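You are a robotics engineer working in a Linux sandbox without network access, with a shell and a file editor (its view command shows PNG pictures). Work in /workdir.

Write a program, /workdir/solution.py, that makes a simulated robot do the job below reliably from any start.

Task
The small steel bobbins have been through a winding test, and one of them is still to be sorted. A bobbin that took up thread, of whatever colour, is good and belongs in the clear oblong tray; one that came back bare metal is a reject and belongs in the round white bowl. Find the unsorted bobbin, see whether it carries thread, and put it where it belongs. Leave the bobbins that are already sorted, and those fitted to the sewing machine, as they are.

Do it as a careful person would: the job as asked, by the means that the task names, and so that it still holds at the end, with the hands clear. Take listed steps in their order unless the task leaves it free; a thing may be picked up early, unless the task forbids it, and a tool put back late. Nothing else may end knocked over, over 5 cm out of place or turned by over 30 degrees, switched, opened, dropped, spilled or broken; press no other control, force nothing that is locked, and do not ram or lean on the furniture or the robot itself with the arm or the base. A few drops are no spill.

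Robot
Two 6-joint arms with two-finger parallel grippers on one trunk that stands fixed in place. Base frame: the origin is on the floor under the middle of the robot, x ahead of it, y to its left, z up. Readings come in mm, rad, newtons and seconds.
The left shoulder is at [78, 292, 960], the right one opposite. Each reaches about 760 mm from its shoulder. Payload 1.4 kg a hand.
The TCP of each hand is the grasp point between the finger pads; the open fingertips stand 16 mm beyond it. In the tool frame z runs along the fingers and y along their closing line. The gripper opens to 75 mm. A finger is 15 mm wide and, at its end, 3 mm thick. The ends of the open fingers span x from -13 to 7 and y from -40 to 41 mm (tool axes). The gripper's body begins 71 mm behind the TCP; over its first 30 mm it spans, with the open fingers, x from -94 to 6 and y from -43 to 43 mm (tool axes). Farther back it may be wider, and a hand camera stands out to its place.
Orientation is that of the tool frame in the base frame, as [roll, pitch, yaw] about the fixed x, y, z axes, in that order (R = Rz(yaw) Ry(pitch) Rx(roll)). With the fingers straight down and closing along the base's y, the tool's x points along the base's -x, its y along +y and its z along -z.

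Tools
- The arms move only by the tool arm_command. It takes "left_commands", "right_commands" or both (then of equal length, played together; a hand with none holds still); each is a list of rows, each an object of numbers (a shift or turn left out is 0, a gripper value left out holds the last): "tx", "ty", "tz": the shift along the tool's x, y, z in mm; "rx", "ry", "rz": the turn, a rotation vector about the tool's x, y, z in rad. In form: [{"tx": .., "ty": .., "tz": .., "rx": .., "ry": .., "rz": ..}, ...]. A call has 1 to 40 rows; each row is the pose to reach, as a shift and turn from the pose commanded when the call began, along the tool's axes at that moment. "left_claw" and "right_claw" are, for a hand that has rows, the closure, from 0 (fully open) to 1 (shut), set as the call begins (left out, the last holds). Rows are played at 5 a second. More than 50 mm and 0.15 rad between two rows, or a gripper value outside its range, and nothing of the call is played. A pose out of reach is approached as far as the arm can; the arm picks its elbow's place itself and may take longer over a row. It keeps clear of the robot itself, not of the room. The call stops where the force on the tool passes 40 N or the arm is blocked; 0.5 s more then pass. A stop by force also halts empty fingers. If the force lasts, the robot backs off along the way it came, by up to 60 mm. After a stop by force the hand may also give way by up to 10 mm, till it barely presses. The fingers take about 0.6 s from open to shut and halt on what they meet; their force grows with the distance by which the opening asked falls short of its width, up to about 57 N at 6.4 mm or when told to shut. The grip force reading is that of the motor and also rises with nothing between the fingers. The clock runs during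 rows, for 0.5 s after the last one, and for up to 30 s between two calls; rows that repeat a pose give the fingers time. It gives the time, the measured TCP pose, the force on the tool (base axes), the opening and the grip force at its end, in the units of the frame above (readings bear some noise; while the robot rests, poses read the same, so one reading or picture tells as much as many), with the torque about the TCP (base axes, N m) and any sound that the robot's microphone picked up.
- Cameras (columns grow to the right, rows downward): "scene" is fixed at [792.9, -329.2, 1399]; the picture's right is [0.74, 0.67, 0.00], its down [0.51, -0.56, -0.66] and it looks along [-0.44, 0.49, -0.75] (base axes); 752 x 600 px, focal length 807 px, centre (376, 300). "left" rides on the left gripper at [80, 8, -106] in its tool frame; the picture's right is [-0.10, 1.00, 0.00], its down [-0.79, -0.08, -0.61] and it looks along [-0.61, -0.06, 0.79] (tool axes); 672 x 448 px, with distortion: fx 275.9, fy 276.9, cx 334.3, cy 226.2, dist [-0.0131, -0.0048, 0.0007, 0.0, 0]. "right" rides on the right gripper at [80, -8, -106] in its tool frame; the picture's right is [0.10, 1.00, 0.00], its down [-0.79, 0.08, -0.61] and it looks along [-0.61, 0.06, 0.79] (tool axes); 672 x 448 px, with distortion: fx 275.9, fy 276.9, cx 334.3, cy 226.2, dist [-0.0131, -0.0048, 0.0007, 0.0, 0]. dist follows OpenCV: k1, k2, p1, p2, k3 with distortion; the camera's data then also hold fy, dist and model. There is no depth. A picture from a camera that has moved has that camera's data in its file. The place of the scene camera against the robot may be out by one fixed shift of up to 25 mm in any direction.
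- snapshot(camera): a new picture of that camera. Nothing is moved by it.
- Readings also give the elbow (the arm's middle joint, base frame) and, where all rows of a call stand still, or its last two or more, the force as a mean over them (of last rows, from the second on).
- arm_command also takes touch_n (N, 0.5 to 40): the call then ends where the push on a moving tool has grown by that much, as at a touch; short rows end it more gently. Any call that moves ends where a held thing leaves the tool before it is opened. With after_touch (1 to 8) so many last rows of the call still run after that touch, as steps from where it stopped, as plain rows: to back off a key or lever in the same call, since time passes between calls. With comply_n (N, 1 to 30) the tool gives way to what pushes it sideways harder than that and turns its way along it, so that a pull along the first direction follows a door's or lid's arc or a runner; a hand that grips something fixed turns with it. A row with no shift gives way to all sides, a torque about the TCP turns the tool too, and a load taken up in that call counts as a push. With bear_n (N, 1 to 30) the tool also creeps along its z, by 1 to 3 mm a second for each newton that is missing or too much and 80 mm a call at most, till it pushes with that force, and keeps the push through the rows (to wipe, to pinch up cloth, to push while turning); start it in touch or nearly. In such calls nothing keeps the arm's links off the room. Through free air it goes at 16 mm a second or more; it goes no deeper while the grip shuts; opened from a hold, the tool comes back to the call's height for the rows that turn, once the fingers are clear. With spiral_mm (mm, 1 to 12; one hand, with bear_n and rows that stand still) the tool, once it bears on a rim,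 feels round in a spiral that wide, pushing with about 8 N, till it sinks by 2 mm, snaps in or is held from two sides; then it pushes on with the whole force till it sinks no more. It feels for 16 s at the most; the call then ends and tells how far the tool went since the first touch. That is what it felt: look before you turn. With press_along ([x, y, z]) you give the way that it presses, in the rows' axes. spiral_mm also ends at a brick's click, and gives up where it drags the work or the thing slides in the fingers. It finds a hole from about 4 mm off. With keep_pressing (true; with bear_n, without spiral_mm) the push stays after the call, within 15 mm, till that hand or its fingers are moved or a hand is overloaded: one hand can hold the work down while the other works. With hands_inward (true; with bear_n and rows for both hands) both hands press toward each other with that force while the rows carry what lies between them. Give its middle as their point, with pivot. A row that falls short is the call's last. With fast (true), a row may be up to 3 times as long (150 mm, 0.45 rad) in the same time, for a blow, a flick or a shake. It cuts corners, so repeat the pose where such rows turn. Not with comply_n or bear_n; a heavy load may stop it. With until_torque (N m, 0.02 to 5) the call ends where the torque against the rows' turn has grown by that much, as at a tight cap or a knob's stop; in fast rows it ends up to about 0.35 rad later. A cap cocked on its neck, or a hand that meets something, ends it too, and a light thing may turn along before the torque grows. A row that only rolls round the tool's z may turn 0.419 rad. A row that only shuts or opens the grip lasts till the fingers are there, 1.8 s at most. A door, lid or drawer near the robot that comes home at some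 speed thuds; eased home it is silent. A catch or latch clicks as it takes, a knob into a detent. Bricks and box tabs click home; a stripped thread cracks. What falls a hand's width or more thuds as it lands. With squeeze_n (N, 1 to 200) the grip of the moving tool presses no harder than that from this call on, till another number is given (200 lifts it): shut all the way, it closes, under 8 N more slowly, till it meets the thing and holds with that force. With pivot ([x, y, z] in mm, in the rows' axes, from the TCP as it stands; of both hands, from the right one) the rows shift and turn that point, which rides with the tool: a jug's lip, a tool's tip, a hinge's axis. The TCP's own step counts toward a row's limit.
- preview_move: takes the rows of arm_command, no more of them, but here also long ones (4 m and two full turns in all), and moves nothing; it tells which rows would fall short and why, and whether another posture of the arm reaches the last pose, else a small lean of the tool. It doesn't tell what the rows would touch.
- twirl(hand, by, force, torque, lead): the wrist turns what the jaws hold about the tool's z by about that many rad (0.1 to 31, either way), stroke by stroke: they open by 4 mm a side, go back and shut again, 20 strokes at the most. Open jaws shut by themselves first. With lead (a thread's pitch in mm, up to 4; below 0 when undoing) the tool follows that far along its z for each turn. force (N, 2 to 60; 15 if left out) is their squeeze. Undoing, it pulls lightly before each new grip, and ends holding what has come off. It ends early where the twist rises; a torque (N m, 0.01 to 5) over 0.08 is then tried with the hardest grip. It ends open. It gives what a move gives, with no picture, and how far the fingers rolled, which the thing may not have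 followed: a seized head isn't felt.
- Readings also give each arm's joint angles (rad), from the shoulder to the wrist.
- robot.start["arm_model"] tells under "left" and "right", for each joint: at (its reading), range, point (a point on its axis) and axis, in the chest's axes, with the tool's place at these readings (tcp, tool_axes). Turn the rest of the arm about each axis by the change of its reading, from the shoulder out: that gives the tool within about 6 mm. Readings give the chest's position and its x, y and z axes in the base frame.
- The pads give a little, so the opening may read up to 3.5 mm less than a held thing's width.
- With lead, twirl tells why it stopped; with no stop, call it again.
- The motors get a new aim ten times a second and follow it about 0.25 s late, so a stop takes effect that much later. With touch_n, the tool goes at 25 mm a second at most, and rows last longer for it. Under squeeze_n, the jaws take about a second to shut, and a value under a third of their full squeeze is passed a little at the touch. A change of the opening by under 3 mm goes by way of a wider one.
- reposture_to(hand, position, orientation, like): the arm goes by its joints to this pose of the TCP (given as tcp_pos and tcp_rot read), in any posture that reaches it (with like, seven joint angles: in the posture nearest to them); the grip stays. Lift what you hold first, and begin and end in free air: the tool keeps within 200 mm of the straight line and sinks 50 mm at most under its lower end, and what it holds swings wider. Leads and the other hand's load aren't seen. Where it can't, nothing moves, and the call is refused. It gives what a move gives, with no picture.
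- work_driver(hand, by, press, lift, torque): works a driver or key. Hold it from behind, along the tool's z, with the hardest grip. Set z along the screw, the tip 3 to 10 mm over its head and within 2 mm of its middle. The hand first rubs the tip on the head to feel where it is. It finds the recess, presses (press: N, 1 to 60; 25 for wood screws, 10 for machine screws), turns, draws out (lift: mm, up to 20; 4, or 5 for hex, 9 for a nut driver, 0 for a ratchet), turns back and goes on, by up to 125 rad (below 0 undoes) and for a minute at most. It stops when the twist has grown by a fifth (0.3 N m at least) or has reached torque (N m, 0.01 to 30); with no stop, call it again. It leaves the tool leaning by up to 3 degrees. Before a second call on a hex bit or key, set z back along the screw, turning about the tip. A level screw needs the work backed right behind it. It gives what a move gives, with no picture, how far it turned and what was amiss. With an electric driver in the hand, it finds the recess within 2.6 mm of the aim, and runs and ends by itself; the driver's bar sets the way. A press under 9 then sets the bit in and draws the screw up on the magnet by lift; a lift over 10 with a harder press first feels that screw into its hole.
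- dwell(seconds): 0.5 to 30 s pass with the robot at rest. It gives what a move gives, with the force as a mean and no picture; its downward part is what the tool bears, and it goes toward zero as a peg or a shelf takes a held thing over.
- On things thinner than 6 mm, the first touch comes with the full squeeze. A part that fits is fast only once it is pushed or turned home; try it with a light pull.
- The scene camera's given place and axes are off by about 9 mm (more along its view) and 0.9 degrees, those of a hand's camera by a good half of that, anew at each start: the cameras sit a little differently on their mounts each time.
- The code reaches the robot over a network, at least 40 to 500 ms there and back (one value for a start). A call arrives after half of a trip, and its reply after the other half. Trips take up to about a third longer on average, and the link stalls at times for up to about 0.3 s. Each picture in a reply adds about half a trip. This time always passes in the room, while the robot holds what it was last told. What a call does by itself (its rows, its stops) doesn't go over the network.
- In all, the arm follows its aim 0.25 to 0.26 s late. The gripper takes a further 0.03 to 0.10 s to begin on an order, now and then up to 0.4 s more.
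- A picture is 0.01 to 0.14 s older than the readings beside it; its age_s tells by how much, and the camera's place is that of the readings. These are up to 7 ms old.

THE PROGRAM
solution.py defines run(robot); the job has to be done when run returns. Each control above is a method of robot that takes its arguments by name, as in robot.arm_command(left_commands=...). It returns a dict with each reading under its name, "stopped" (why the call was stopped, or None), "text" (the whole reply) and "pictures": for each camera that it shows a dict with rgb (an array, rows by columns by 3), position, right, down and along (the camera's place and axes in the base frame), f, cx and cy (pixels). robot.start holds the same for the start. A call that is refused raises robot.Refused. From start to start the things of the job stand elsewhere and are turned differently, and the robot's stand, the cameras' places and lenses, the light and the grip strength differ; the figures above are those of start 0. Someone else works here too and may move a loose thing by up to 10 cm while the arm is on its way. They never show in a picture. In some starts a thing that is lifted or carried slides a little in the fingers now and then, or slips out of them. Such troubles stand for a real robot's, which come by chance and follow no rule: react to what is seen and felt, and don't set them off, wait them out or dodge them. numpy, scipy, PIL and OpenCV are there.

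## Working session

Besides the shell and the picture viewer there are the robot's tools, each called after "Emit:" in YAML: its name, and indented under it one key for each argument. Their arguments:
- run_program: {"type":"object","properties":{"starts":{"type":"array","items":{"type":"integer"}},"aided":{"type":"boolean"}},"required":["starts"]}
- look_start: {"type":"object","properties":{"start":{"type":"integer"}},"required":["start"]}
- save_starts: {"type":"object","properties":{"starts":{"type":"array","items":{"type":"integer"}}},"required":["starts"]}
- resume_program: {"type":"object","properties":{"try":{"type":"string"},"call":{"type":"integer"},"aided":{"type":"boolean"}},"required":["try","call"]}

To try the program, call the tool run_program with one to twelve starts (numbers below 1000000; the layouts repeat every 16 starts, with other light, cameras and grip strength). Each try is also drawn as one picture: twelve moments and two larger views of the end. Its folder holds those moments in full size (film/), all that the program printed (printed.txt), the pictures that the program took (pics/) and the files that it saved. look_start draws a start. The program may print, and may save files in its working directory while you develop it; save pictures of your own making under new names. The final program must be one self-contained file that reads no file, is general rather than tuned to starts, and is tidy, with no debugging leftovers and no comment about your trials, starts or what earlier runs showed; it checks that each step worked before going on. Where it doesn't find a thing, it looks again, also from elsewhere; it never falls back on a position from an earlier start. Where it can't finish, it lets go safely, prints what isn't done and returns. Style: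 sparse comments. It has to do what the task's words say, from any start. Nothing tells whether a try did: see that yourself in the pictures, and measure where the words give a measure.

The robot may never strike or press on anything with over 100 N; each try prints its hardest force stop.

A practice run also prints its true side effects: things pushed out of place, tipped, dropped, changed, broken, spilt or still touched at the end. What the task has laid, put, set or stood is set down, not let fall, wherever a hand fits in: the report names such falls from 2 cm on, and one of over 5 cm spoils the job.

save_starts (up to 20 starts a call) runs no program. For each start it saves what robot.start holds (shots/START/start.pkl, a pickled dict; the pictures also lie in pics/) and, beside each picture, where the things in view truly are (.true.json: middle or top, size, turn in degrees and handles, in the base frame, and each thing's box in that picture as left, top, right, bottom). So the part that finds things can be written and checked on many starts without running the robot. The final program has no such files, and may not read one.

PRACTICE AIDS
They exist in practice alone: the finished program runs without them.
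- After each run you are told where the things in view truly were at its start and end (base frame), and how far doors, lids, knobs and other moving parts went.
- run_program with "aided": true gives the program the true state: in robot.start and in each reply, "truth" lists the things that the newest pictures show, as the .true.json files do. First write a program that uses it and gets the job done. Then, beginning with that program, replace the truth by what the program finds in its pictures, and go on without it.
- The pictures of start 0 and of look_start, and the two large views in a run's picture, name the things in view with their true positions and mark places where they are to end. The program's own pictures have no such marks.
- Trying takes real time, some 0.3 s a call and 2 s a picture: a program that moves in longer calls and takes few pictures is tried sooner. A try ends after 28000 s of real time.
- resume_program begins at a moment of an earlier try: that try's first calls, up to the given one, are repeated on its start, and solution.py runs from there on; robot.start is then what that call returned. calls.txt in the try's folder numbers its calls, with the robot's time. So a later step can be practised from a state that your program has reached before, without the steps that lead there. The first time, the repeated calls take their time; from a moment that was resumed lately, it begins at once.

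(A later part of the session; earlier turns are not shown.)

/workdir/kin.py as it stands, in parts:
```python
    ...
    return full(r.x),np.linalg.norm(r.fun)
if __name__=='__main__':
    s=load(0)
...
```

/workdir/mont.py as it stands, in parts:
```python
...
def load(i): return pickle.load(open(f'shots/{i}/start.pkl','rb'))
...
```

```bash
cd /workdir; cat > solution.py <<'E'
import numpy as np, pickle
from scipy.spatial.transform import Rotation as Rot
BASE={'left':np.array([60,300.]),'right':np.array([60,-300.])}
def toolR(az,tilt,roll=0):
    return Rot.from_euler('z',az).as_matrix()@Rot.from_euler('y',-tilt).as_matrix()@np.diag([-1,1,-1.])@Rot.from_euler('z',roll).as_matrix()
LOG=[]
def run(robot):
    st={'r':robot.start}
    def pose(h):
        r=st['r'];return np.array(r[h+'_tcp_pos']),Rot.from_euler('xyz',r[h+'_tcp_rot']).as_matrix()
    cmd={h:pose(h) for h in BASE}
    def note(tag,r,h):
        st['r']=r;LOG.append((tag,r,{k:v for k,v in cmd.items()}))
        p,R=pose(h)
        print(tag,r['t'],'err',(p-cmd[h][0]).round(1),np.degrees(Rot.from_matrix(R@cmd[h][1].T).as_rotvec()).round(1),'pos',p,'F',r[h+'_force'],'open',r[h+'_opening'],r[h+'_grasp_force'],r['stopped'],list(r['pictures']))
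    def go(h,p,R,tag,step=30,**kw):
        p0,R0=cmd[h]
        d=R0.T@(np.array(p,float)-p0);w=Rot.from_matrix(R0.T@R).as_rotvec()
        n=int(max(1,np.ceil(np.linalg.norm(d)/step),np.ceil(np.linalg.norm(w)/.1)))
        rows=[dict(zip(['tx','ty','tz','rx','ry','rz'],map(float,np.r_[d,w]*k/n))) for k in list(range(1,n+1))+[n]]
        r=robot.arm_command(**{h+'_commands':rows},**kw)
        cmd[h]=(np.array(p,float),R)
        note(tag,r,h);return r
    def snap(c):
        r=robot.snapshot(camera=c);LOG.append(('snap'+c,r,dict(cmd)));return r
    b=np.array([t for t in robot.start['truth'] if t['name']=='empty bobbin'][0]['centre'])
    h='left';d=b[:2]-BASE[h];az=np.arctan2(d[1],d[0])
    R=toolR(az,0)
    r=go(h,b+[0,0,130],R,'above');print(r['text']);print(r.keys())
    if not r['pictures']: print(snap('left')['text'])
    go(h,b+[0,0,80],R,'mid');snap(h)
    go(h,b+[0,0,50],R,'low');snap(h);snap('scene');snap('right')
    go(h,b+[0,0,50],R,'half',left_claw=.45);snap(h)
    go(h,b+[0,0,50],R,'shut',left_claw=1);go(h,b+[0,0,50],R,'shut');snap(h);snap('scene')
    for k in [1,2,3,4,6,8,6,4,3,2,1,0,-2,-4,-6]:
        go(h,b+[0,k,50],R,'y%d'%k)
    for k in [2,4,6,8,10,12,10,8,6,4,2,0]:
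        go(h,b+[0,0,50+k],R,'z%d'%k)
    R=toolR(az,np.radians(30))
    go(h,b+[0,0,60],R,'tilt',left_claw=.45);snap(h);snap('scene');snap('right')
    pickle.dump(LOG,open('log.pkl','wb'))
E
```

```text
(no output)
```

Emit:
run_program:
  starts: [0]
  aided: true

```text
start 0: the program ran to its end; ended at 46 s after 45 calls; force stops 0; side effects: none; picture: runs/002_start0/film.png
truly, at the start (base frame, mm): empty bobbin middle [428.0, 101.0, 756.0], turned -45.0 degrees; bead bowl top [576.0, -81.0, 754.0], turned 51.0 degrees; bead bowl middle [576.0, -81.0, 771.0], turned 51.0 degrees; thimble middle [650.0, 290.0, 760.0], turned -90.0 degrees; thread tension knob middle [666.0, -300.0, 924.0], turned to 135.0 degrees (shut 0.0, open 270.0); marking chalk middle [648.0, 381.0, 753.0], turned -70.0 degrees; thread take-up lever middle [688.0, -283.0, 942.0], turned to 0.0 degrees (shut 0.0, open 60.0); spindle cap middle [667.0, -349.0, 925.0], turned -90.0 degrees; top thread bobbin middle [675.0, -349.0, 924.0], turned -90.0 degrees; bobbin cover middle [684.0, -270.0, 802.0], slid to 0.0 (shut 0.0, open 34.0)
truly, at the end (base frame, mm): empty bobbin middle [428.0, 101.0, 756.0], turned -45.0 degrees; bead bowl top [576.0, -81.0, 754.0], turned 51.0 degrees; bead bowl middle [576.0, -81.0, 771.0], turned 51.0 degrees; thimble middle [650.0, 290.0, 760.0], turned -90.0 degrees; blue-headed pin middle [779.0, 59.0, 755.0], turned 88.0 degrees; green-headed pin middle [779.0, 41.0, 755.0], turned 95.0 degrees; marking chalk middle [648.0, 381.0, 753.0], turned -70.0 degrees; orange-headed pin middle [779.0, 18.0, 755.0], turned 85.0 degrees; pink-headed pin middle [779.0, -1.0, 755.0], turned 88.0 degrees; bobbin of yellow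 thread middle [779.0, 171.0, 760.0], turned -42.0 degrees; pin dish middle [780.0, 30.0, 756.0], turned -90.0 degrees; bobbin of blue thread middle [779.0, 202.0, 760.0], turned -68.0 degrees; red-headed pin middle [781.0, 50.0, 755.0], turned -91.0 degrees; bobbin of white thread middle [779.0, 233.0, 760.0], turned -46.0 degrees; white-headed pin middle [781.0, 29.0, 755.0], turned -88.0 degrees; bobbin tray middle [795.0, 185.0, 755.0], turned -90.0 degrees
truly, parts that move: thread tension knob turns from 0 (shut) to 270 (open) degrees: 135 at the start, 135 to 135 on the way, 135 at the end; thread take-up lever turns from 0 (shut) to 60 (open) degrees: 0 at the start, 0 to 0 on the way, 0 at the end; bobbin cover slides from 0 (shut) to 34 (open) mm: 0 at the start, 0 to 0 on the way, 0 at the end
2] pos [426.3 108.  804.4] F [2.3, -1.6, 0.1] open 0.0 32.9 None []
y6 19.2 err [-2.1  0.6 -1.6] [-0.   0.3  0.2] pos [425.9 107.6 804.4] F [0.3, -1.3, -0.6] open 0.0 32.2 None []
y4 20.5 err [-1.1  1.  -0.3] [-0.2  0.1  0. ] pos [426.9 106.  805.7] F [-2.7, 1.9, 0.2] open 0.0 32.9 None []
y3 21.7 err [-0.9  1.5 -0.2] [-0.2  0.1  0. ] pos [427.1 105.5 805.8] F [-3.8, 2.2, 0.3] open 0.0 33.3 None []
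y2 22.9 err [-1.1  1.5  0.2] [-0.2  0.1  0. ] pos [426.9 104.5 806.2] F [-4.2, 2.7, -1.0] open 0.0 32.9 None []
y1 24.1 err [-0.9  1.6  0.5] [-0.2 -0.   0. ] pos [427.1 103.6 806.5] F [-2.9, 2.2, -1.3] open 0.0 32.5 None []
y0 25.2 err [0.1 1.8 1.5] [-0.3 -0.2  0. ] pos [428.1 102.8 807.5] F [-4.0, 3.7, 1.0] open 0.0 32.9 None []
y-2 26.3 err [1.  1.5 2.6] [-0.4 -0.4  0. ] pos [429.  100.5 808.6] F [-4.7, 3.4, 1.1] open 0.0 32.7 None []
y-4 27.4 err [1.4 1.  3.1] [-0.4 -0.4  0. ] pos [429.4  98.  809.1] F [-4.2, 2.7, 0.5] open 0.0 32.8 None []
y-6 28.5 err [0.7 0.4 3. ] [-0.4 -0.4  0. ] pos [428.7  95.4 809. ] F [-4.8, 3.2, 0.9] open 0.0 33.1 None []
z2 29.7 err [-0.1 -2.5 -0.1] [-0.3 -0.1  0.2] pos [427.9  98.5 807.9] F [1.7, -2.3, -0.1] open 0.0 33.0 None []
z4 30.9 err [-0.4 -1.5 -1.7] [-0.2  0.1  0.2] pos [427.6  99.5 808.3] F [0.2, -1.8, -0.7] open 0.0 33.0 None []
z6 32.0 err [-1.5 -1.  -3.6] [-0.   0.3  0.2] pos [426.5 100.  808.4] F [-0.4, -0.4, -0.4] open 0.0 32.6 None []
z8 33.2 err [-1.9 -0.4 -5.1] [0.1 0.6 0.2] pos [426.1 100.6 808.9] F [0.2, -1.8, -1.1] open 0.0 33.0 None []
z10 34.3 err [-3.1 -0.3 -6.8] [0.2 0.8 0.2] pos [424.9 100.7 809.2] F [0.1, -1.4, -1.5] open 0.0 32.4 None []
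z12 35.5 err [-2.9  0.  -6.6] [0.3 0.9 0.2] pos [425.1 101.  811.4] F [-1.0, 1.2, -0.7] open 0.0 32.7 None []
z10 36.6 err [-2.4 -0.4 -4.7] [0.1 0.7 0.2] pos [425.6 100.6 811.3] F [3.0, -1.4, -0.5] open 0.0 32.9 None []
z8 37.8 err [-1.7 -0.7 -2.7] [0.1 0.6 0.2] pos [426.3 100.3 811.3] F [3.7, -1.2, 0.0] open 0.0 32.7 None []
z6 38.9 err [-1.3 -0.9 -2.3] [-0.   0.4  0.2] pos [426.7 100.1 809.7] F [3.6, -1.2, 0.0] open 0.0 32.9 None []
z4 40.0 err [-0.9 -1.3 -0.8] [-0.1  0.3  0.2] pos [427.1  99.7 809.2] F [2.8, -0.8, 0.4] open 0.0 32.8 None []
z2 41.2 err [-0.4 -1.7  0.7] [-0.2  0.1  0.2] pos [427.6  99.3 808.7] F [2.4, -1.0, 0.6] open 0.0 32.6 None []
z0 42.3 err [-0.2 -1.4  1.7] [-0.2 -0.   0.2] pos [427.8  99.6 807.7] F [1.9, -1.9, 0.6] open 0.0 32.9 None []
tilt 44.5 err [-0.8  0.2 -3.7] [0.5 0.7 0.2] pos [427.2 101.2 812.3] F [5.2, -3.6, -2.7] open 41.1 0.0 None []
```

```bash
cd /workdir; ls runs/002_start0 runs/002_start0/pics | head -60; head -50 runs/002_start0/printed.txt | cut -c1-400
```

```text
runs/002_start0:
calls.txt
film
film.png
log.pkl
pics
printed.txt
solution.py

runs/002_start0/pics:
000_left.json
000_left.png
000_right.json
000_right.png
000_scene.json
000_scene.png
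002_left.json
002_left.png
004_left.json
004_left.png
006_left.json
006_left.png
008_scene.json
008_scene.png
009_right.json
009_right.png
011_left.json
011_left.png
014_left.json
014_left.png
016_scene.json
016_scene.png
050_left.json
050_left.png
051_scene.json
051_scene.png
052_right.json
052_right.png
above 1.9 err [-0.6  0.4  3. ] [-0.3 -0.1  0.5] pos [427.4 101.4 889. ] F [-6.0, 3.9, -1.7] open 75.1 0.0 None []
t: 1.9
left_tcp_pos: [427.4, 101.4, 889.0]
left_tcp_rot: [-3.138, 0.004, 2.655]
left_force: [-6.0, 3.9, -1.7]
left_wrist_torque: [-0.01, -0.04, 0.0]
left_opening: 75.1
left_grasp_force: 0.0
left_joint angles: [0.494, 0.796, 0.0, 1.077, 1.265, 1.567, 0.007]
left_elbow: [245.8, 202.1, 1146.1]
right_tcp_pos: [309.9, -125.6, 984.1]
right_tcp_rot: [-3.14, 0.005, -3.14]
right_force: [0.2, -0.2, 0.4]
right_wrist_torque: [-0.03, 0.0, -0.02]
right_opening: 75.0
right_grasp_force: 0.0
right_joint angles: [0.538, 0.264, 0.0, 1.508, 1.365, 1.576, 0.536]
right_elbow: [133.5, -255.7, 1214.5]
left joints allow a turn about the tool's z of: [2.094, -2.094]
chest position: [-0.1, 0.1, 959.9]
chest axes: [[1.0, 0.0, 0.0], [0.0, 1.0, 0.0], [0.0, 0.0, 1.0]]
dict_keys(['stopped', 'text', 't', 'left_tcp_pos', 'left_tcp_rot', 'left_force', 'left_wrist_torque', 'left_opening', 'left_grasp_force', 'left_joint angles', 'left_elbow', 'right_tcp_pos', 'right_tcp_rot', 'right_force', 'right_wrist_torque', 'right_opening', 'right_grasp_force', 'right_joint angles', 'right_elbow', "left joints allow a turn about the tool's z of", 'chest position', 'chest axes',
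taken
mid 3.6 err [ 1.2 -1.2  6.8] [-0.5 -0.4  0.5] pos [429.2  99.8 842.8] F [-2.0, 0.8, 0.6] open 75.1 0.0 None []
low 5.0 err [ 1.  -0.6  6.3] [-0.4 -0.3  0.5] pos [429.  100.4 812.3] F [2.6, -1.5, 1.2] open 75.1 0.0 None []
half 7.6 err [ 1.1 -1.   6. ] [-0.4 -0.4  0.3] pos [429.1 100.  812. ] F [0.7, -0.5, 1.6] open 40.9 0.1 None []
shut 9.3 err [ 1.2 -1.   5.6] [-0.5 -0.4  0.2] pos [429.2 100.  811.6] F [0.4, -0.3, 1.2] open 0.0 32.7 None []
shut 10.5 err [ 1.2 -1.   5.5] [-0.5 -0.4  0.2] pos [429.2 100.  811.5] F [1.4, -0.8, 1.7] open 0.0 32.5 None []
y1 12.4 err [ 0.8 -1.   4.4] [-0.4 -0.3  0.2] pos [428.8 101.  810.4] F [-4.9, 2.4, 1.3] open 0.0 32.9 None []
y2 13.5 err [ 1.1 -2.   4.5] [-0.4 -0.4  0.1] pos [429.1 101.  810.5] F [1.0, -1.5, 1.8] open 0.0 32.4 None []
y3 14.7 err [ 0.3 -1.9  2.9] [-0.4 -0.3  0.2] pos [428.3 102.1 808.9] F [1.2, -0.3, 0.6] open 0.0 32.2 None []
y4 15.8 err [ 0.  -1.5  2.3] [-0.3 -0.1  0.2] pos [428.  103.5 808.3] F [2.4, -1.4, 0.7] open 0.0 32.7 None []
y6 16.9 err [-0.8 -2.   0.7] [-0.2  0.1  0.2] pos [427.2 105.  806.7] F [2.0, -1.5, 1.0] open 0.0 33.2 None []
y8 18.1 err [-1.7 -1.  -1.6] [-0.   0.3  0.2] pos [426.3 108.  804.4] F [2.3, -1.6, 0.1] open 0.0 32.9 None []
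y6 19.2 err [-2.1  0.6 -1.6] [-0.   0.3  0.2] pos [425.9 107.6 804.4] F [0.3, -1.3, -0.6] open 0.0 32.2 None []
y4 20.5 err [-1.1  1.  -0.3] [-0.2  0.1  0. ] pos [426.9 106.  805.7] F [-2.7, 1.9, 0.2] open 0.0 32.9 None []
y3 21.7 err [-0.9  1.5 -0.2] [-0.2  0.1  0. ] pos [427.1 105.5 805.8] F [-3.8, 2.2, 0.3] open 0.0 33.3 None []
y2 22.9 err [-1.1  1.5  0.2] [-0.2  0.1  0. ] pos [426.9 104.5 806.2] F [-4.2, 2.7, -1.0] open 0.0 32.9 None []
y1 24.1 err [-0.9  1.6  0.5] [-0.2 -0.   0. ] pos [427.1 103.6 806.5] F [-2.9, 2.2, -1.3] open 0.0 32.5 None []
y0 25.2 err [0.1 1.8 1.5] [-0.3 -0.2  0. ] pos [428.1 102.8 807.5] F [-4.0, 3.7, 1.0] open 0.0 32.9 None []
y-2 26.3 err [1.  1.5 2.6] [-0.4 -0.4  0. ] pos [429.  100.5 808.6] F [-4.7, 3.4, 1.1] open 0.0 32.7 None []
y-4 27.4 err [1.4 1.  3.1] [-0.4 -0.4  0. ] pos [429.4  98.  809.1] F [-4.2, 2.7, 0.5] open 0.0 32.8 None []
y-6 28.5 err [0.7 0.4 3. ] [-0.4 -0.4  0. ] pos [428.7  95.4 809. ] F [-4.8, 3.2, 0.9] open 0.0 33.1 None []
z2 29.7 err [-0.1 -2.5 -0.1] [-0.3 -0.1  0.2] pos [427.9  98.5 807.9] F [1.7, -2.3, -0.1] open 0.0 33.0 None []
z4 30.9 err [-0.4 -1.5 -1.7] [-0.2  0.1  0.2] pos [427.6  99.5 808.3] F [0.2, -1.8, -0.7] open 0.0 33.0 None []
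z6 32.0 err [-1.5 -1.  -3.6] [-0.   0.3  0.2] pos [426.5 100.  808.4] F [-0.4, -0.4, -0.4] open 0.0 32.6 None []
z8 33.2 err [-1.9 -0.4 -5.1] [0.1 0.6 0.2] pos [426.1 100.6 808.9] F [0.2, -1.8, -1.1] open 0.0 33.0 None []
z10 34.3 err [-3.1 -0.3 -6.8] [0.2 0.8 0.2] pos [424.9 100.7 809.2] F [0.1, -1.4, -1.5] open 0.0 32.4 None []
z12 35.5 err [-2.9  0.  -6.6] [0.3 0.9 0.2] pos [425.1 101.  811.4] F [-1.0, 1.2, -0.7] open 0.0 32.7 None []
z10 36.6 err [-2.4 -0.4 -4.7] [0.1 0.7 0.2] pos [425.6 100.6 811.3] F [3.0, -1.4, -0.5] open 0.0 32.9 None []
```

View /workdir/runs/002_start0/film.png

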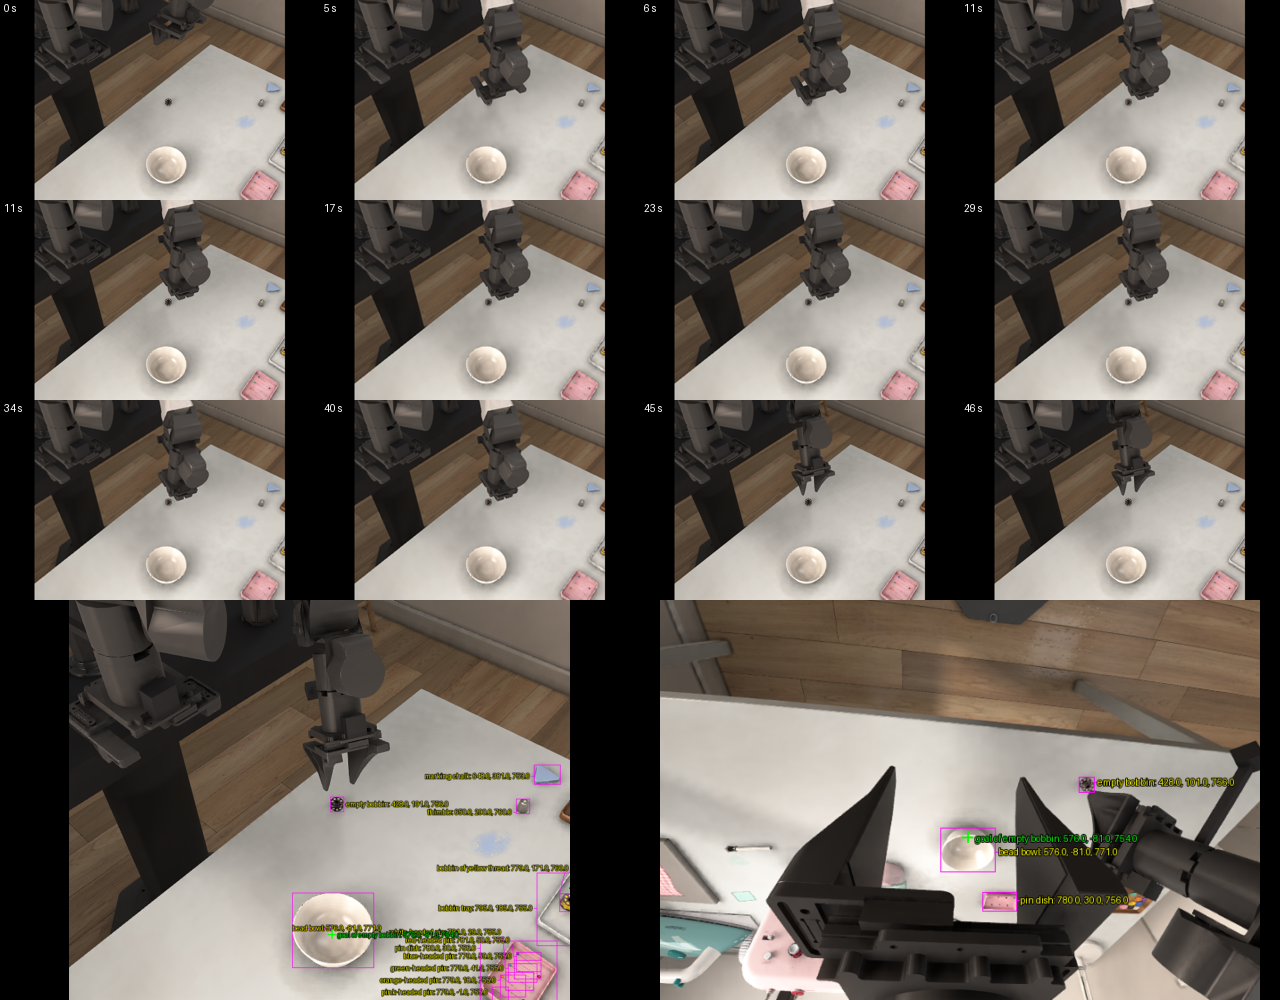

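```bash
cd /workdir; cat > tile.py <<'E'
import sys,cv2,numpy as np
def tile(ims,cols,out,scale=1.0):
    ims=[cv2.resize(i,None,fx=scale,fy=scale,interpolation=cv2.INTER_AREA if scale<1 else cv2.INTER_CUBIC) if scale!=1 else i for i in ims]
    H=max(i.shape[0] for i in ims);W=max(i.shape[1] for i in ims)
    rows=(len(ims)+cols-1)//cols
    c=np.zeros((rows*H,cols*W,3),np.uint8)
    for k,i in enumerate(ims): c[k//cols*H:k//cols*H+i.shape[0],k%cols*W:k%cols*W+i.shape[1]]=i
    cv2.imwrite(out,c)
if __name__=='__main__':
    ims=[]
    for f in sys.argv[3:]:
        i=cv2.imread(f);cv2.putText(i,f.split('/')[-1][:-4],(5,20),0,.6,(0,0,255),2);ims.append(i)
    tile(ims,int(sys.argv[1]),'v/t.png',float(sys.argv[2]))
E
cd runs/002_start0/pics; F=$(for n in 002 006 011 014 050; do echo $PWD/${n}_left.png; done); cd /workdir; python3 tile.py 2 1 $F runs/002_start0/pics/052_right.png
```

```text
(no output)
```

View /workdir/v/t.png

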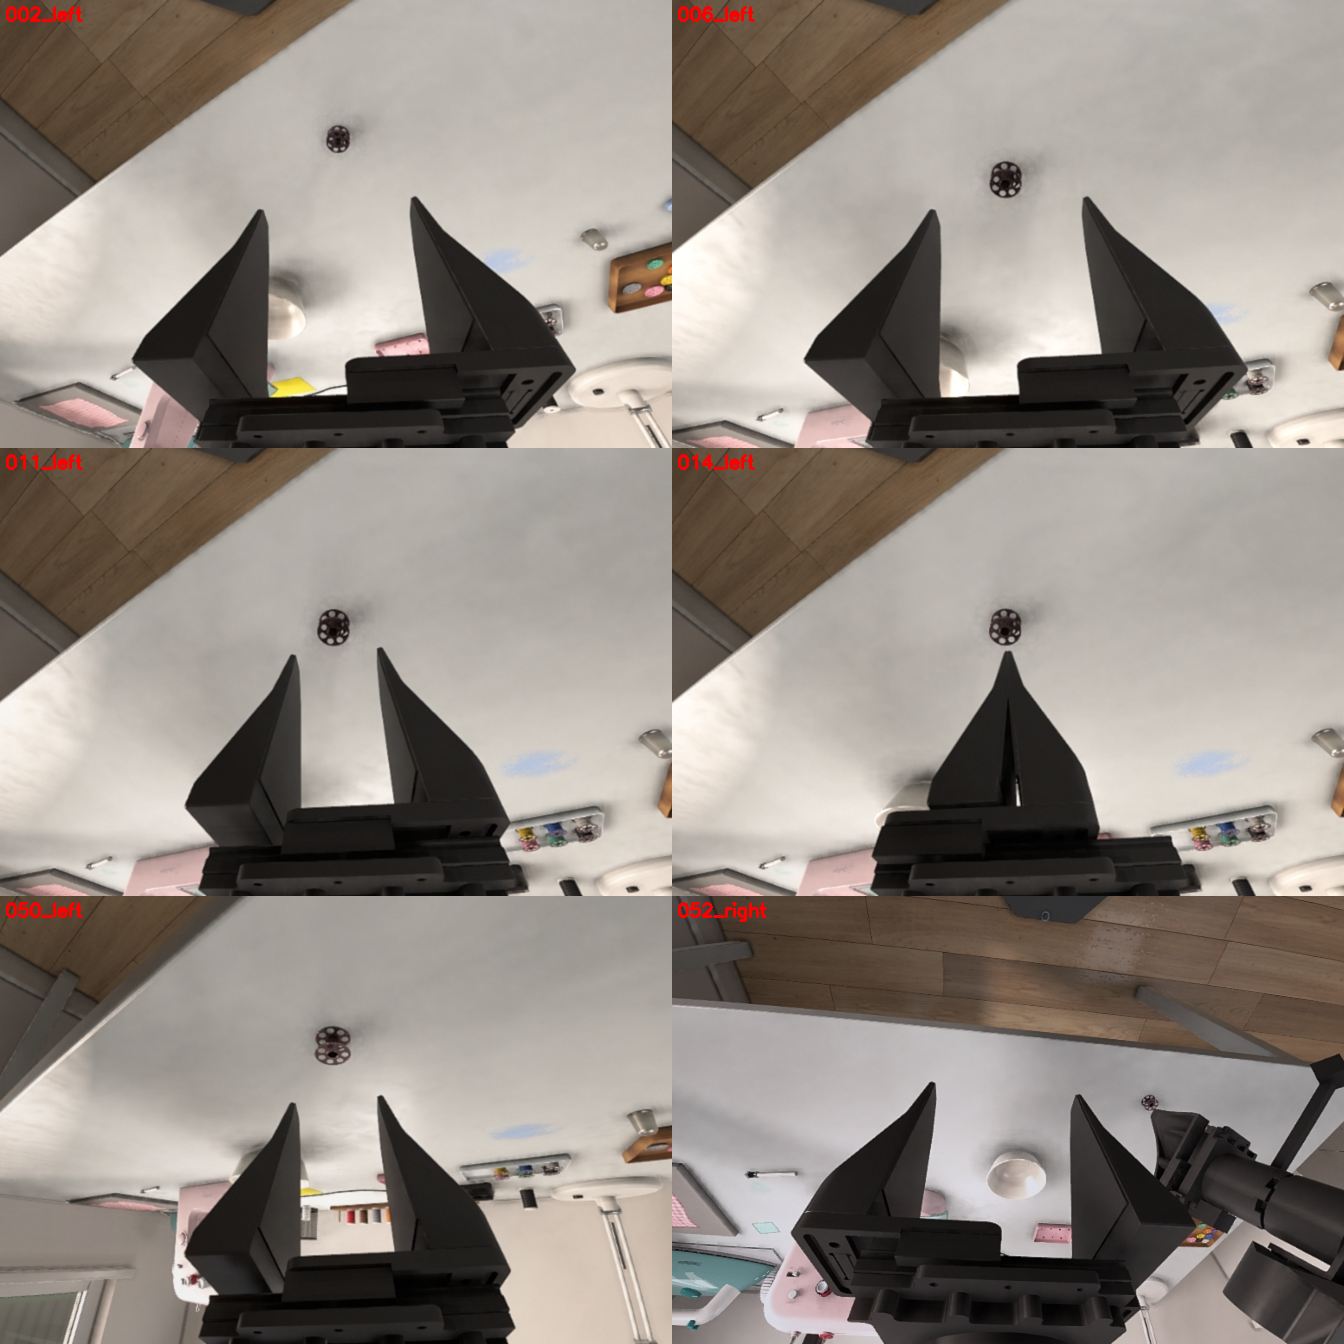

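```bash
cd /workdir; cat > exlib.py <<'E'
import numpy as np, pickle
from scipy.spatial.transform import Rotation as Rot
BASE={'left':np.array([60,300.]),'right':np.array([60,-300.])}
def toolR(az,tilt,roll=0):
    return Rot.from_euler('z',az).as_matrix()@Rot.from_euler('y',-tilt).as_matrix()@np.diag([-1,1,-1.])@Rot.from_euler('z',roll).as_matrix()
def radial(h,p,tilt,roll=0):
    d=np.array(p[:2])-BASE[h];return toolR(np.arctan2(d[1],d[0]),np.radians(tilt),np.radians(roll))
LOG=[]
class X:
    def __init__(s,robot):
        s.robot=robot;s.r=robot.start;s.cmd={h:s.pose(h) for h in BASE};LOG.append(('start',s.r,dict(s.cmd)))
    def pose(s,h):
        r=s.r;return np.array(r[h+'_tcp_pos']),Rot.from_euler('xyz',r[h+'_tcp_rot']).as_matrix()
    def go(s,h,p,R,tag,step=30,**kw):
        p0,R0=s.cmd[h]
        d=R0.T@(np.array(p,float)-p0);w=Rot.from_matrix(R0.T@R).as_rotvec()
        n=int(max(1,np.ceil(np.linalg.norm(d)/step),np.ceil(np.linalg.norm(w)/.1)))
        rows=[dict(zip(['tx','ty','tz','rx','ry','rz'],map(float,np.r_[d,w]*k/n))) for k in list(range(1,n+1))+[n]]
        r=s.robot.arm_command(**{h+'_commands':rows},**kw)
        s.cmd[h]=(np.array(p,float),R);s.r=r;LOG.append((tag,r,dict(s.cmd)))
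        p,R=s.pose(h)
        print(tag,r['t'],'err',(p-s.cmd[h][0]).round(1),'pos',p,'F',r[h+'_force'],'open',r[h+'_opening'],r[h+'_grasp_force'],r['stopped'] or '')
        return r
    def snap(s,c,tag=''):
        r=s.robot.snapshot(camera=c);LOG.append(('snap_'+c+'_'+tag,r,dict(s.cmd)));return r
    def true(s,name,r=None):
        return np.array([t for t in (r or s.robot.start)['truth'] if t['name']==name and 'centre' in t][0]['centre'])
    def save(s): pickle.dump(LOG,open('log.pkl','wb'))
E
cat exlib.py > solution.py; cat >> solution.py <<'E'
def run(robot):
    x=X(robot)
    b=x.true('empty bobbin');w=x.true('bead bowl')
    # side view of left fingers by right camera
    x.go('right',[400,-150,900],toolR(np.radians(85),np.radians(35)),'r',right_claw=0)
    x.go('left',[400,-20,860],toolR(0,0),'l',left_claw=1)
    x.snap('right','side');x.snap('scene')
    x.go('right',[400,-110,890],toolR(np.radians(85),np.radians(42)),'r')
    x.snap('right','side');x.snap('scene')
    x.go('right',[330,-200,950],toolR(0,0),'r',right_claw=.73)
    for z,t in [(150,25),(100,25),(70,25)]:
        p=[w[0],w[1],750+z];x.go('right',p,radial('right',p,t),'bowl');x.snap('right','bowl')
    x.go('right',[330,-250,950],toolR(0,0),'r',right_claw=.0)
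    x.go('left',[400,100,880],toolR(0,0),'l',left_claw=0)
    for p,t in [([620,200,900],30),([680,200,850],40),([700,200,820],42)]:
        x.go('left',p,radial('left',p,t),'tray');x.snap('left','tray')
    x.save()
E
```

```text
(no output)
```

Emit:
run_program:
  starts: [0]
  aided: true

```text
start 0: the program ran to its end; ended at 30 s after 22 calls; force stops 0; side effects: none; picture: runs/003_start0/film.png
truly, at the start (base frame, mm): empty bobbin middle [428.0, 101.0, 756.0], turned -45.0 degrees; bead bowl top [576.0, -81.0, 754.0], turned 51.0 degrees; bead bowl middle [576.0, -81.0, 771.0], turned 51.0 degrees; thimble middle [650.0, 290.0, 760.0], turned -90.0 degrees; thread tension knob middle [666.0, -300.0, 924.0], turned to 135.0 degrees (shut 0.0, open 270.0); marking chalk middle [648.0, 381.0, 753.0], turned -70.0 degrees; thread take-up lever middle [688.0, -283.0, 942.0], turned to 0.0 degrees (shut 0.0, open 60.0); spindle cap middle [667.0, -349.0, 925.0], turned -90.0 degrees; top thread bobbin middle [675.0, -349.0, 924.0], turned -90.0 degrees; bobbin cover middle [684.0, -270.0, 802.0], slid to 0.0 (shut 0.0, open 34.0)
truly, at the end (base frame, mm): empty bobbin middle [428.0, 101.0, 756.0], turned -45.0 degrees; bead bowl top [576.0, -81.0, 754.0], turned 51.0 degrees; bobbin of blue thread middle [779.0, 202.0, 760.0], turned -68.0 degrees; bobbin of white thread middle [779.0, 233.0, 760.0], turned -46.0 degrees; bobbin of yellow thread middle [779.0, 171.0, 760.0], turned -42.0 degrees; thimble middle [650.0, 290.0, 760.0], turned -90.0 degrees; bobbin tray middle [795.0, 185.0, 755.0], turned -90.0 degrees; bobbin of green thread middle [811.0, 202.0, 760.0], turned -41.0 degrees; bobbin of black thread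 middle [811.0, 233.0, 760.0], turned -45.0 degrees; bobbin of pink thread middle [811.0, 171.0, 760.0], turned -81.0 degrees; grey sewing button middle [763.0, 333.0, 755.0], turned -46.0 degrees; green sewing button middle [726.0, 354.0, 755.0], turned -32.0 degrees; blue-headed pin middle [779.0, 59.0, 755.0], turned 88.0 degrees; button tray middle [750.0, 360.0, 757.0], turned -90.0 degrees; green-headed pin middle [779.0, 41.0, 755.0], turned 95.0 degrees; pink sewing button middle [782.0, 359.0, 755.0], turned -38.0 degrees
truly, parts that move: thread tension knob turns from 0 (shut) to 270 (open) degrees: 135 at the start, 135 to 135 on the way, 135 at the end; thread take-up lever turns from 0 (shut) to 60 (open) degrees: 0 at the start, 0 to 0 on the way, 0 at the end; bobbin cover slides from 0 (shut) to 34 (open) mm: 0 at the start, 0 to 0 on the way, 0 at the end; needle bar slides from 0 (shut) to 15 (open) mm: 0.1 at the start, 0.1 to 0.1 on the way, 0.1 at the end; presser foot slides from 0 (shut) to 7 (open) mm: 0.5 at the start, 0.5 to 0.5 on the way, 0.5 at the end; start and stop button slides from 0 (shut) to 2 (open) mm: -0 at the start, -0 to -0 on the way, -0 at the end; speed switch slides from 0 (shut) to 10 (open) mm: 0 at the start, 0 to 0 on the way, 0 at the end; sewing light button slides from 0 (shut) to 2 (open) mm: -0 at the start, -0 to -0 on the way, -0 at the end
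r 4.1 err [-1.2 -0.5  0.8] pos [ 398.8 -150.5  900.8] F [-2.4, 0.6, 0.2] open 75.0 0.1 
l 6.5 err [-0.2 -0.4  4. ] pos [399.8 -20.4 864. ] F [-10.8, 8.4, -1.8] open 0.0 43.3 
r 8.5 err [ 2.1 -2.4  4.8] pos [ 402.1 -112.4  894.8] F [0.2, 0.0, 1.1] open 75.0 0.0 
r 13.6 err [-2.5  0.8  0.5] pos [ 327.5 -199.2  950.5] F [-3.7, -0.7, -1.0] open 20.2 0.1 
bowl 15.3 err [-148.5  -72.8   32.6] pos [ 427.5 -153.8  932.6] F [-1.1, -0.4, 0.0] open 20.2 0.1 
bowl 17.0 err [-159.1  -72.7   30.4] pos [ 416.9 -153.7  880.4] F [6.1, 2.4, 0.5] open 20.2 0.1 
bowl 18.2 err [-162.2  -73.3   53.7] pos [ 413.8 -154.3  873.7] F [4.1, -0.3, 0.8] open 20.2 0.0 
r 20.9 err [-74.   26.9  60. ] pos [ 256.  -223.1 1010. ] F [1.1, 1.0, 0.3] open 74.6 0.1 
l 22.8 err [-0.9  0.8 -3.9] pos [399.1 100.8 876.1] F [3.6, -2.1, -0.3] open 74.9 0.1 
tray 25.7 err [-1.3  0.   3.1] pos [618.7 200.  903.1] F [-12.4, 2.3, -2.7] open 74.9 0.0 
tray 27.6 err [-1.9 -0.9  4.6] pos [678.1 199.1 854.6] F [-7.1, 1.0, 0.3] open 74.9 0.0 
tray 29.2 err [ 0.7 -1.   2.5] pos [700.7 199.  822.5] F [9.3, -1.4, -0.6] open 74.9 0.0
```

```bash
cd /workdir; cat > g.py <<'E'
import pickle,cv2,numpy as np
from tile import tile
L=pickle.load(open('runs/003_start0/log.pkl','rb'))
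print([l for l in L if l[0]=='bowl'][0][1]['text'][:600])
ims=[]
for tag,r,c in L:
    if tag in('snap_right_side','snap_left_tray'):
        ims.append(list(r['pictures'].values())[0]['rgb'][:,:,::-1])
g=lambda i:(255*(i/255.)**.6).astype(np.uint8)
tile([g(ims[0]),g(ims[1]),ims[2],ims[4]],2,'v/t.png')
E
python3 g.py
```

```text
t: 15.3
left_tcp_pos: [400.6, -20.0, 864.4]
left_tcp_rot: [-3.135, 0.007, 3.14]
left_force: [-5.0, 3.7, -0.9]
left_wrist_torque: [-0.03, -0.01, -0.07]
left_opening: 0.0
left_grasp_force: 43.4
left_joint angles: [0.693, 1.028, 0.0, 0.749, 1.354, 1.569, 0.691]
left_elbow: [250.6, 142.4, 1092.9]
right_tcp_pos: [427.5, -153.8, 932.6]
right_tcp_rot: [3.115, 0.178, -2.992]
right_force: [-1.1, -0.4, 0.0]
right_wrist_torque: [0.02, 0.01, 0.0]
right_opening: 20.2
right_grasp_force: 0.1
right_joint angles: [0.361, 0.485, 0.0, 1.393, 1.084, 1.583, 0.208]
right_elbow: [195.2, -247.7, 1193.8]
right hand ou
```

View /workdir/v/t.png

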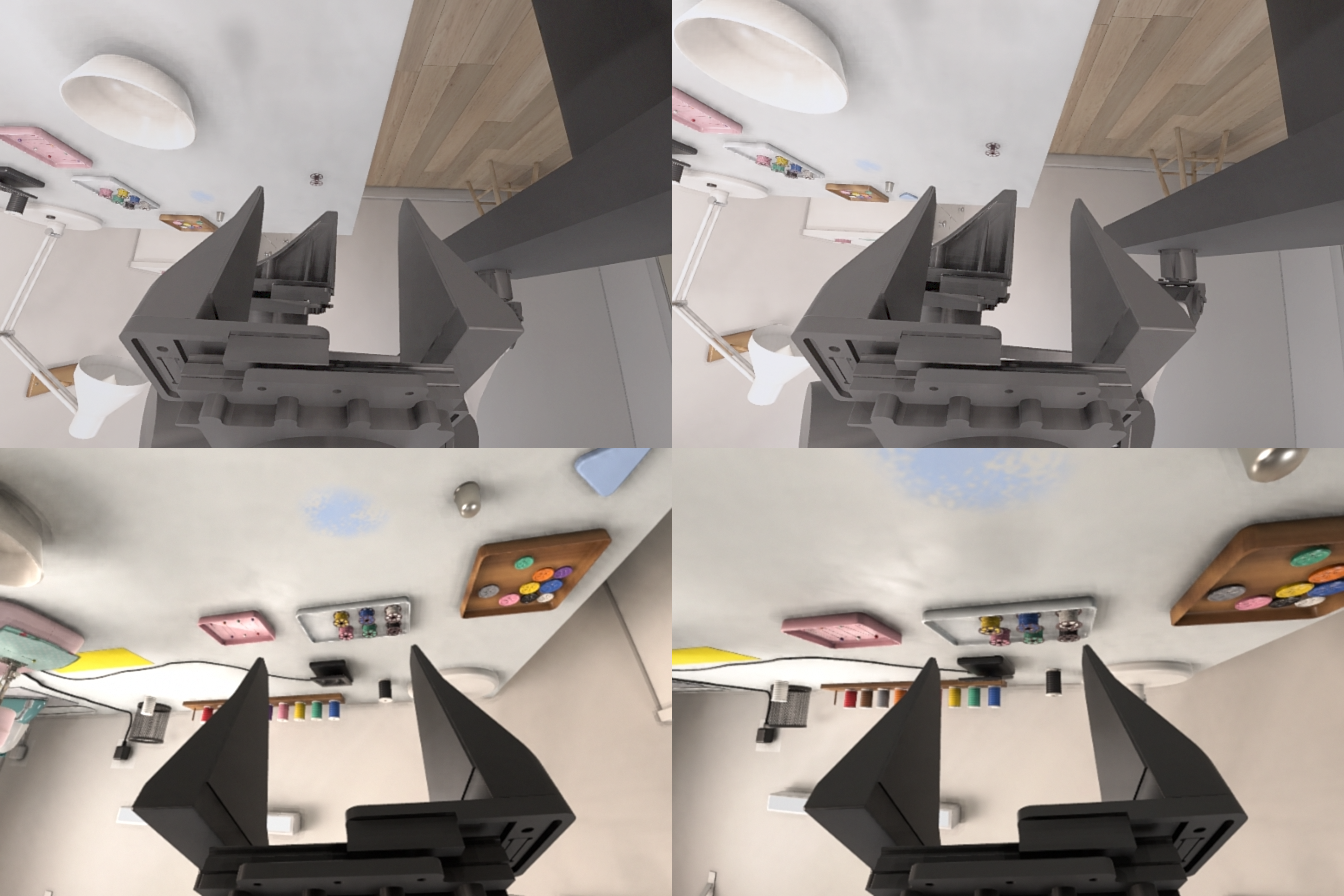

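```bash
cd /workdir; cat > g.py <<'E'
import pickle,cv2,numpy as np
from scipy.spatial.transform import Rotation as Rot
from tile import tile
L=pickle.load(open('runs/003_start0/log.pkl','rb'))
r=[l for l in L if l[0]=='bowl'][0][1];print(r['text'][590:1100]); print(r['stopped'],[k for k in r if 'out' in k])
def proj(p,P):
    q=(P-p['position'])@np.array([p['right'],p['down'],p['along']]).T
    x,y=q[...,0]/q[...,2],q[...,1]/q[...,2]
    if 'dist' in p:
        k=p['dist'];r2=x*x+y*y;g=1+k[0]*r2+k[1]*r2*r2
        x,y=x*g+2*k[2]*x*y+k[3]*(r2+2*x*x),y*g+k[2]*(r2+2*y*y)+2*k[3]*x*y
    return np.stack([p['f']*x+p['cx'],p.get('fy',p['f'])*y+p['cy']],-1)
ims=[];last=None
for tag,r,c in L:
    if 'left_tcp_pos' in r: last=r
    if tag=='snap_right_side':
        print(r.keys())
        p=r['pictures']['right'];R=Rot.from_euler('xyz',last['left_tcp_rot']).as_matrix()
        xs=np.arange(-100,30,.2);zs=np.arange(-90,30,.2);Xg,Zg=np.meshgrid(xs,zs)
        P=np.array(last['left_tcp_pos'])+np.stack([Xg,0*Xg-3,Zg],-1)@R.T
        uv=proj(p,P).astype(np.float32)
        im=cv2.remap(p['rgb'][:,:,::-1].copy(),uv[...,0],uv[...,1],cv2.INTER_CUBIC);im=(255*(im/255.)**.6).astype(np.uint8)
        for v in range(0,650,50): cv2.line(im,(v,0),(v,599),(0,255,0) if v!=500 else (0,0,255),1);cv2.line(im,(0,v),(649,v),(0,255,0) if v!=450 else (0,0,255),1)
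        ims.append(im)
tile(ims,2,'v/t.png')
E
python3 g.py
```

```text
ht hand out of reach, approached as far as the arm can: row 5 (row 5: the arm would meet the other arm; short by 28.0 mm and 0.052 rad)
right joints allow a turn about the tool's z of: [1.92, 0.0]
chest position: [-0.1, 0.1, 959.9]
chest axes: [[1.0, 0.0, 0.0], [0.0, 1.0, 0.0], [0.0, 0.0, 1.0]]
None ['right hand out of reach, approached as far as the arm can', "right joints allow a turn about the tool's z of"]
dict_keys(['stopped', 'text', 'taken', 'truth', 'pictures'])
dict_keys(['stopped', 'text', 'taken', 'truth', 'pictures'])
```

View /workdir/v/t.png

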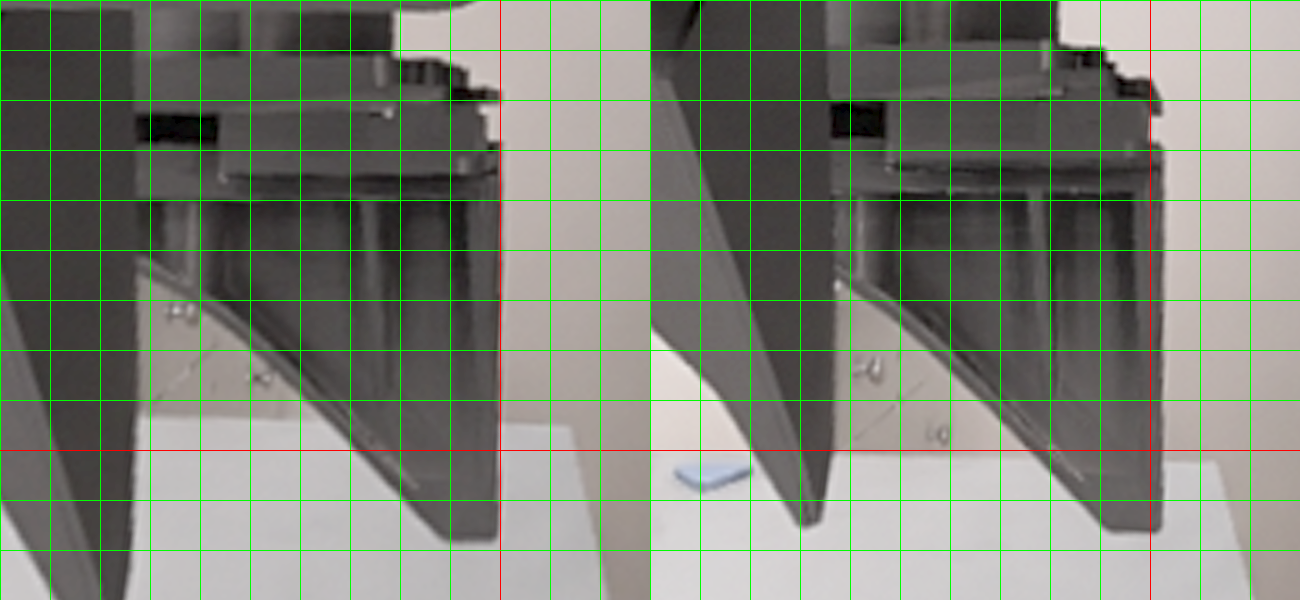

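Emit:
save_starts:
  starts: [16,17,18,19,20,21,22,23,24,25,26,27,28,29,30,31,32,33,34,35]

```text
shots/16: start.pkl, pics/000_scene.true.json, pics/000_right.true.json, pics/000_left.true.json
shots/17: start.pkl, pics/000_scene.true.json, pics/000_right.true.json, pics/000_left.true.json
shots/18: start.pkl, pics/000_scene.true.json, pics/000_right.true.json, pics/000_left.true.json
shots/19: start.pkl, pics/000_scene.true.json, pics/000_right.true.json, pics/000_left.true.json
shots/20: start.pkl, pics/000_scene.true.json, pics/000_right.true.json, pics/000_left.true.json
shots/21: start.pkl, pics/000_scene.true.json, pics/000_right.true.json, pics/000_left.true.json
shots/22: start.pkl, pics/000_scene.true.json, pics/000_right.true.json, pics/000_left.true.json
shots/23: start.pkl, pics/000_scene.true.json, pics/000_right.true.json, pics/000_left.true.json
shots/24: start.pkl, pics/000_scene.true.json, pics/000_right.true.json, pics/000_left.true.json
shots/25: start.pkl, pics/000_scene.true.json, pics/000_right.true.json, pics/000_left.true.json
shots/26: start.pkl, pics/000_scene.true.json, pics/000_right.true.json, pics/000_left.true.json
shots/27: start.pkl, pics/000_scene.true.json, pics/000_right.true.json, pics/000_left.true.json
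shots/28: start.pkl, pics/000_scene.true.json, pics/000_right.true.json, pics/000_left.true.json
shots/29: start.pkl, pics/000_scene.true.json, pics/000_right.true.json, pics/000_left.true.json
shots/30: start.pkl, pics/000_scene.true.json, pics/000_right.true.json, pics/000_left.true.json
shots/31: start.pkl, pics/000_scene.true.json, pics/000_right.true.json, pics/000_left.true.json
shots/32: start.pkl, pics/000_scene.true.json, pics/000_right.true.json, pics/000_left.true.json
shots/33: start.pkl, pics/000_scene.true.json, pics/000_right.true.json, pics/000_left.true.json
shots/34: start.pkl, pics/000_scene.true.json, pics/000_right.true.json, pics/000_left.true.json
shots/35: start.pkl, pics/000_scene.true.json, pics/000_right.true.json, pics/000_left.true.json
```

Emit:
save_starts:
  starts: [36,37,38,39,40,41,42,43,44,45,46,47,48,49,50,51,52,53,54,55]

```text
shots/36: start.pkl, pics/000_scene.true.json, pics/000_right.true.json, pics/000_left.true.json
shots/37: start.pkl, pics/000_scene.true.json, pics/000_right.true.json, pics/000_left.true.json
shots/38: start.pkl, pics/000_scene.true.json, pics/000_right.true.json, pics/000_left.true.json
shots/39: start.pkl, pics/000_scene.true.json, pics/000_right.true.json, pics/000_left.true.json
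shots/40: start.pkl, pics/000_scene.true.json, pics/000_right.true.json, pics/000_left.true.json
shots/41: start.pkl, pics/000_scene.true.json, pics/000_right.true.json, pics/000_left.true.json
shots/42: start.pkl, pics/000_scene.true.json, pics/000_right.true.json, pics/000_left.true.json
shots/43: start.pkl, pics/000_scene.true.json, pics/000_right.true.json, pics/000_left.true.json
shots/44: start.pkl, pics/000_scene.true.json, pics/000_right.true.json, pics/000_left.true.json
shots/45: start.pkl, pics/000_scene.true.json, pics/000_right.true.json, pics/000_left.true.json
shots/46: start.pkl, pics/000_scene.true.json, pics/000_right.true.json, pics/000_left.true.json
shots/47: start.pkl, pics/000_scene.true.json, pics/000_right.true.json, pics/000_left.true.json
shots/48: start.pkl, pics/000_scene.true.json, pics/000_right.true.json, pics/000_left.true.json
shots/49: start.pkl, pics/000_scene.true.json, pics/000_right.true.json, pics/000_left.true.json
shots/50: start.pkl, pics/000_scene.true.json, pics/000_right.true.json, pics/000_left.true.json
shots/51: start.pkl, pics/000_scene.true.json, pics/000_right.true.json, pics/000_left.true.json
shots/52: start.pkl, pics/000_scene.true.json, pics/000_right.true.json, pics/000_left.true.json
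shots/53: start.pkl, pics/000_scene.true.json, pics/000_right.true.json, pics/000_left.true.json
shots/54: start.pkl, pics/000_scene.true.json, pics/000_right.true.json, pics/000_left.true.json
shots/55: start.pkl, pics/000_scene.true.json, pics/000_right.true.json, pics/000_left.true.json
```

Emit:
save_starts:
  starts: [56,57,58,59,60,61,62,63,64,65,66,67,68,69,70,71,72,73,74,75]

```text
shots/56: start.pkl, pics/000_scene.true.json, pics/000_right.true.json, pics/000_left.true.json
shots/57: start.pkl, pics/000_scene.true.json, pics/000_right.true.json, pics/000_left.true.json
shots/58: start.pkl, pics/000_scene.true.json, pics/000_right.true.json, pics/000_left.true.json
shots/59: start.pkl, pics/000_scene.true.json, pics/000_right.true.json, pics/000_left.true.json
shots/60: start.pkl, pics/000_scene.true.json, pics/000_right.true.json, pics/000_left.true.json
shots/61: start.pkl, pics/000_scene.true.json, pics/000_right.true.json, pics/000_left.true.json
shots/62: start.pkl, pics/000_scene.true.json, pics/000_right.true.json, pics/000_left.true.json
shots/63: start.pkl, pics/000_scene.true.json, pics/000_right.true.json, pics/000_left.true.json
shots/64: start.pkl, pics/000_scene.true.json, pics/000_right.true.json, pics/000_left.true.json
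shots/65: start.pkl, pics/000_scene.true.json, pics/000_right.true.json, pics/000_left.true.json
shots/66: start.pkl, pics/000_scene.true.json, pics/000_right.true.json, pics/000_left.true.json
shots/67: start.pkl, pics/000_scene.true.json, pics/000_right.true.json, pics/000_left.true.json
shots/68: start.pkl, pics/000_scene.true.json, pics/000_right.true.json, pics/000_left.true.json
shots/69: start.pkl, pics/000_scene.true.json, pics/000_right.true.json, pics/000_left.true.json
shots/70: start.pkl, pics/000_scene.true.json, pics/000_right.true.json, pics/000_left.true.json
shots/71: start.pkl, pics/000_scene.true.json, pics/000_right.true.json, pics/000_left.true.json
shots/72: start.pkl, pics/000_scene.true.json, pics/000_right.true.json, pics/000_left.true.json
shots/73: start.pkl, pics/000_scene.true.json, pics/000_right.true.json, pics/000_left.true.json
shots/74: start.pkl, pics/000_scene.true.json, pics/000_right.true.json, pics/000_left.true.json
shots/75: start.pkl, pics/000_scene.true.json, pics/000_right.true.json, pics/000_left.true.json
```

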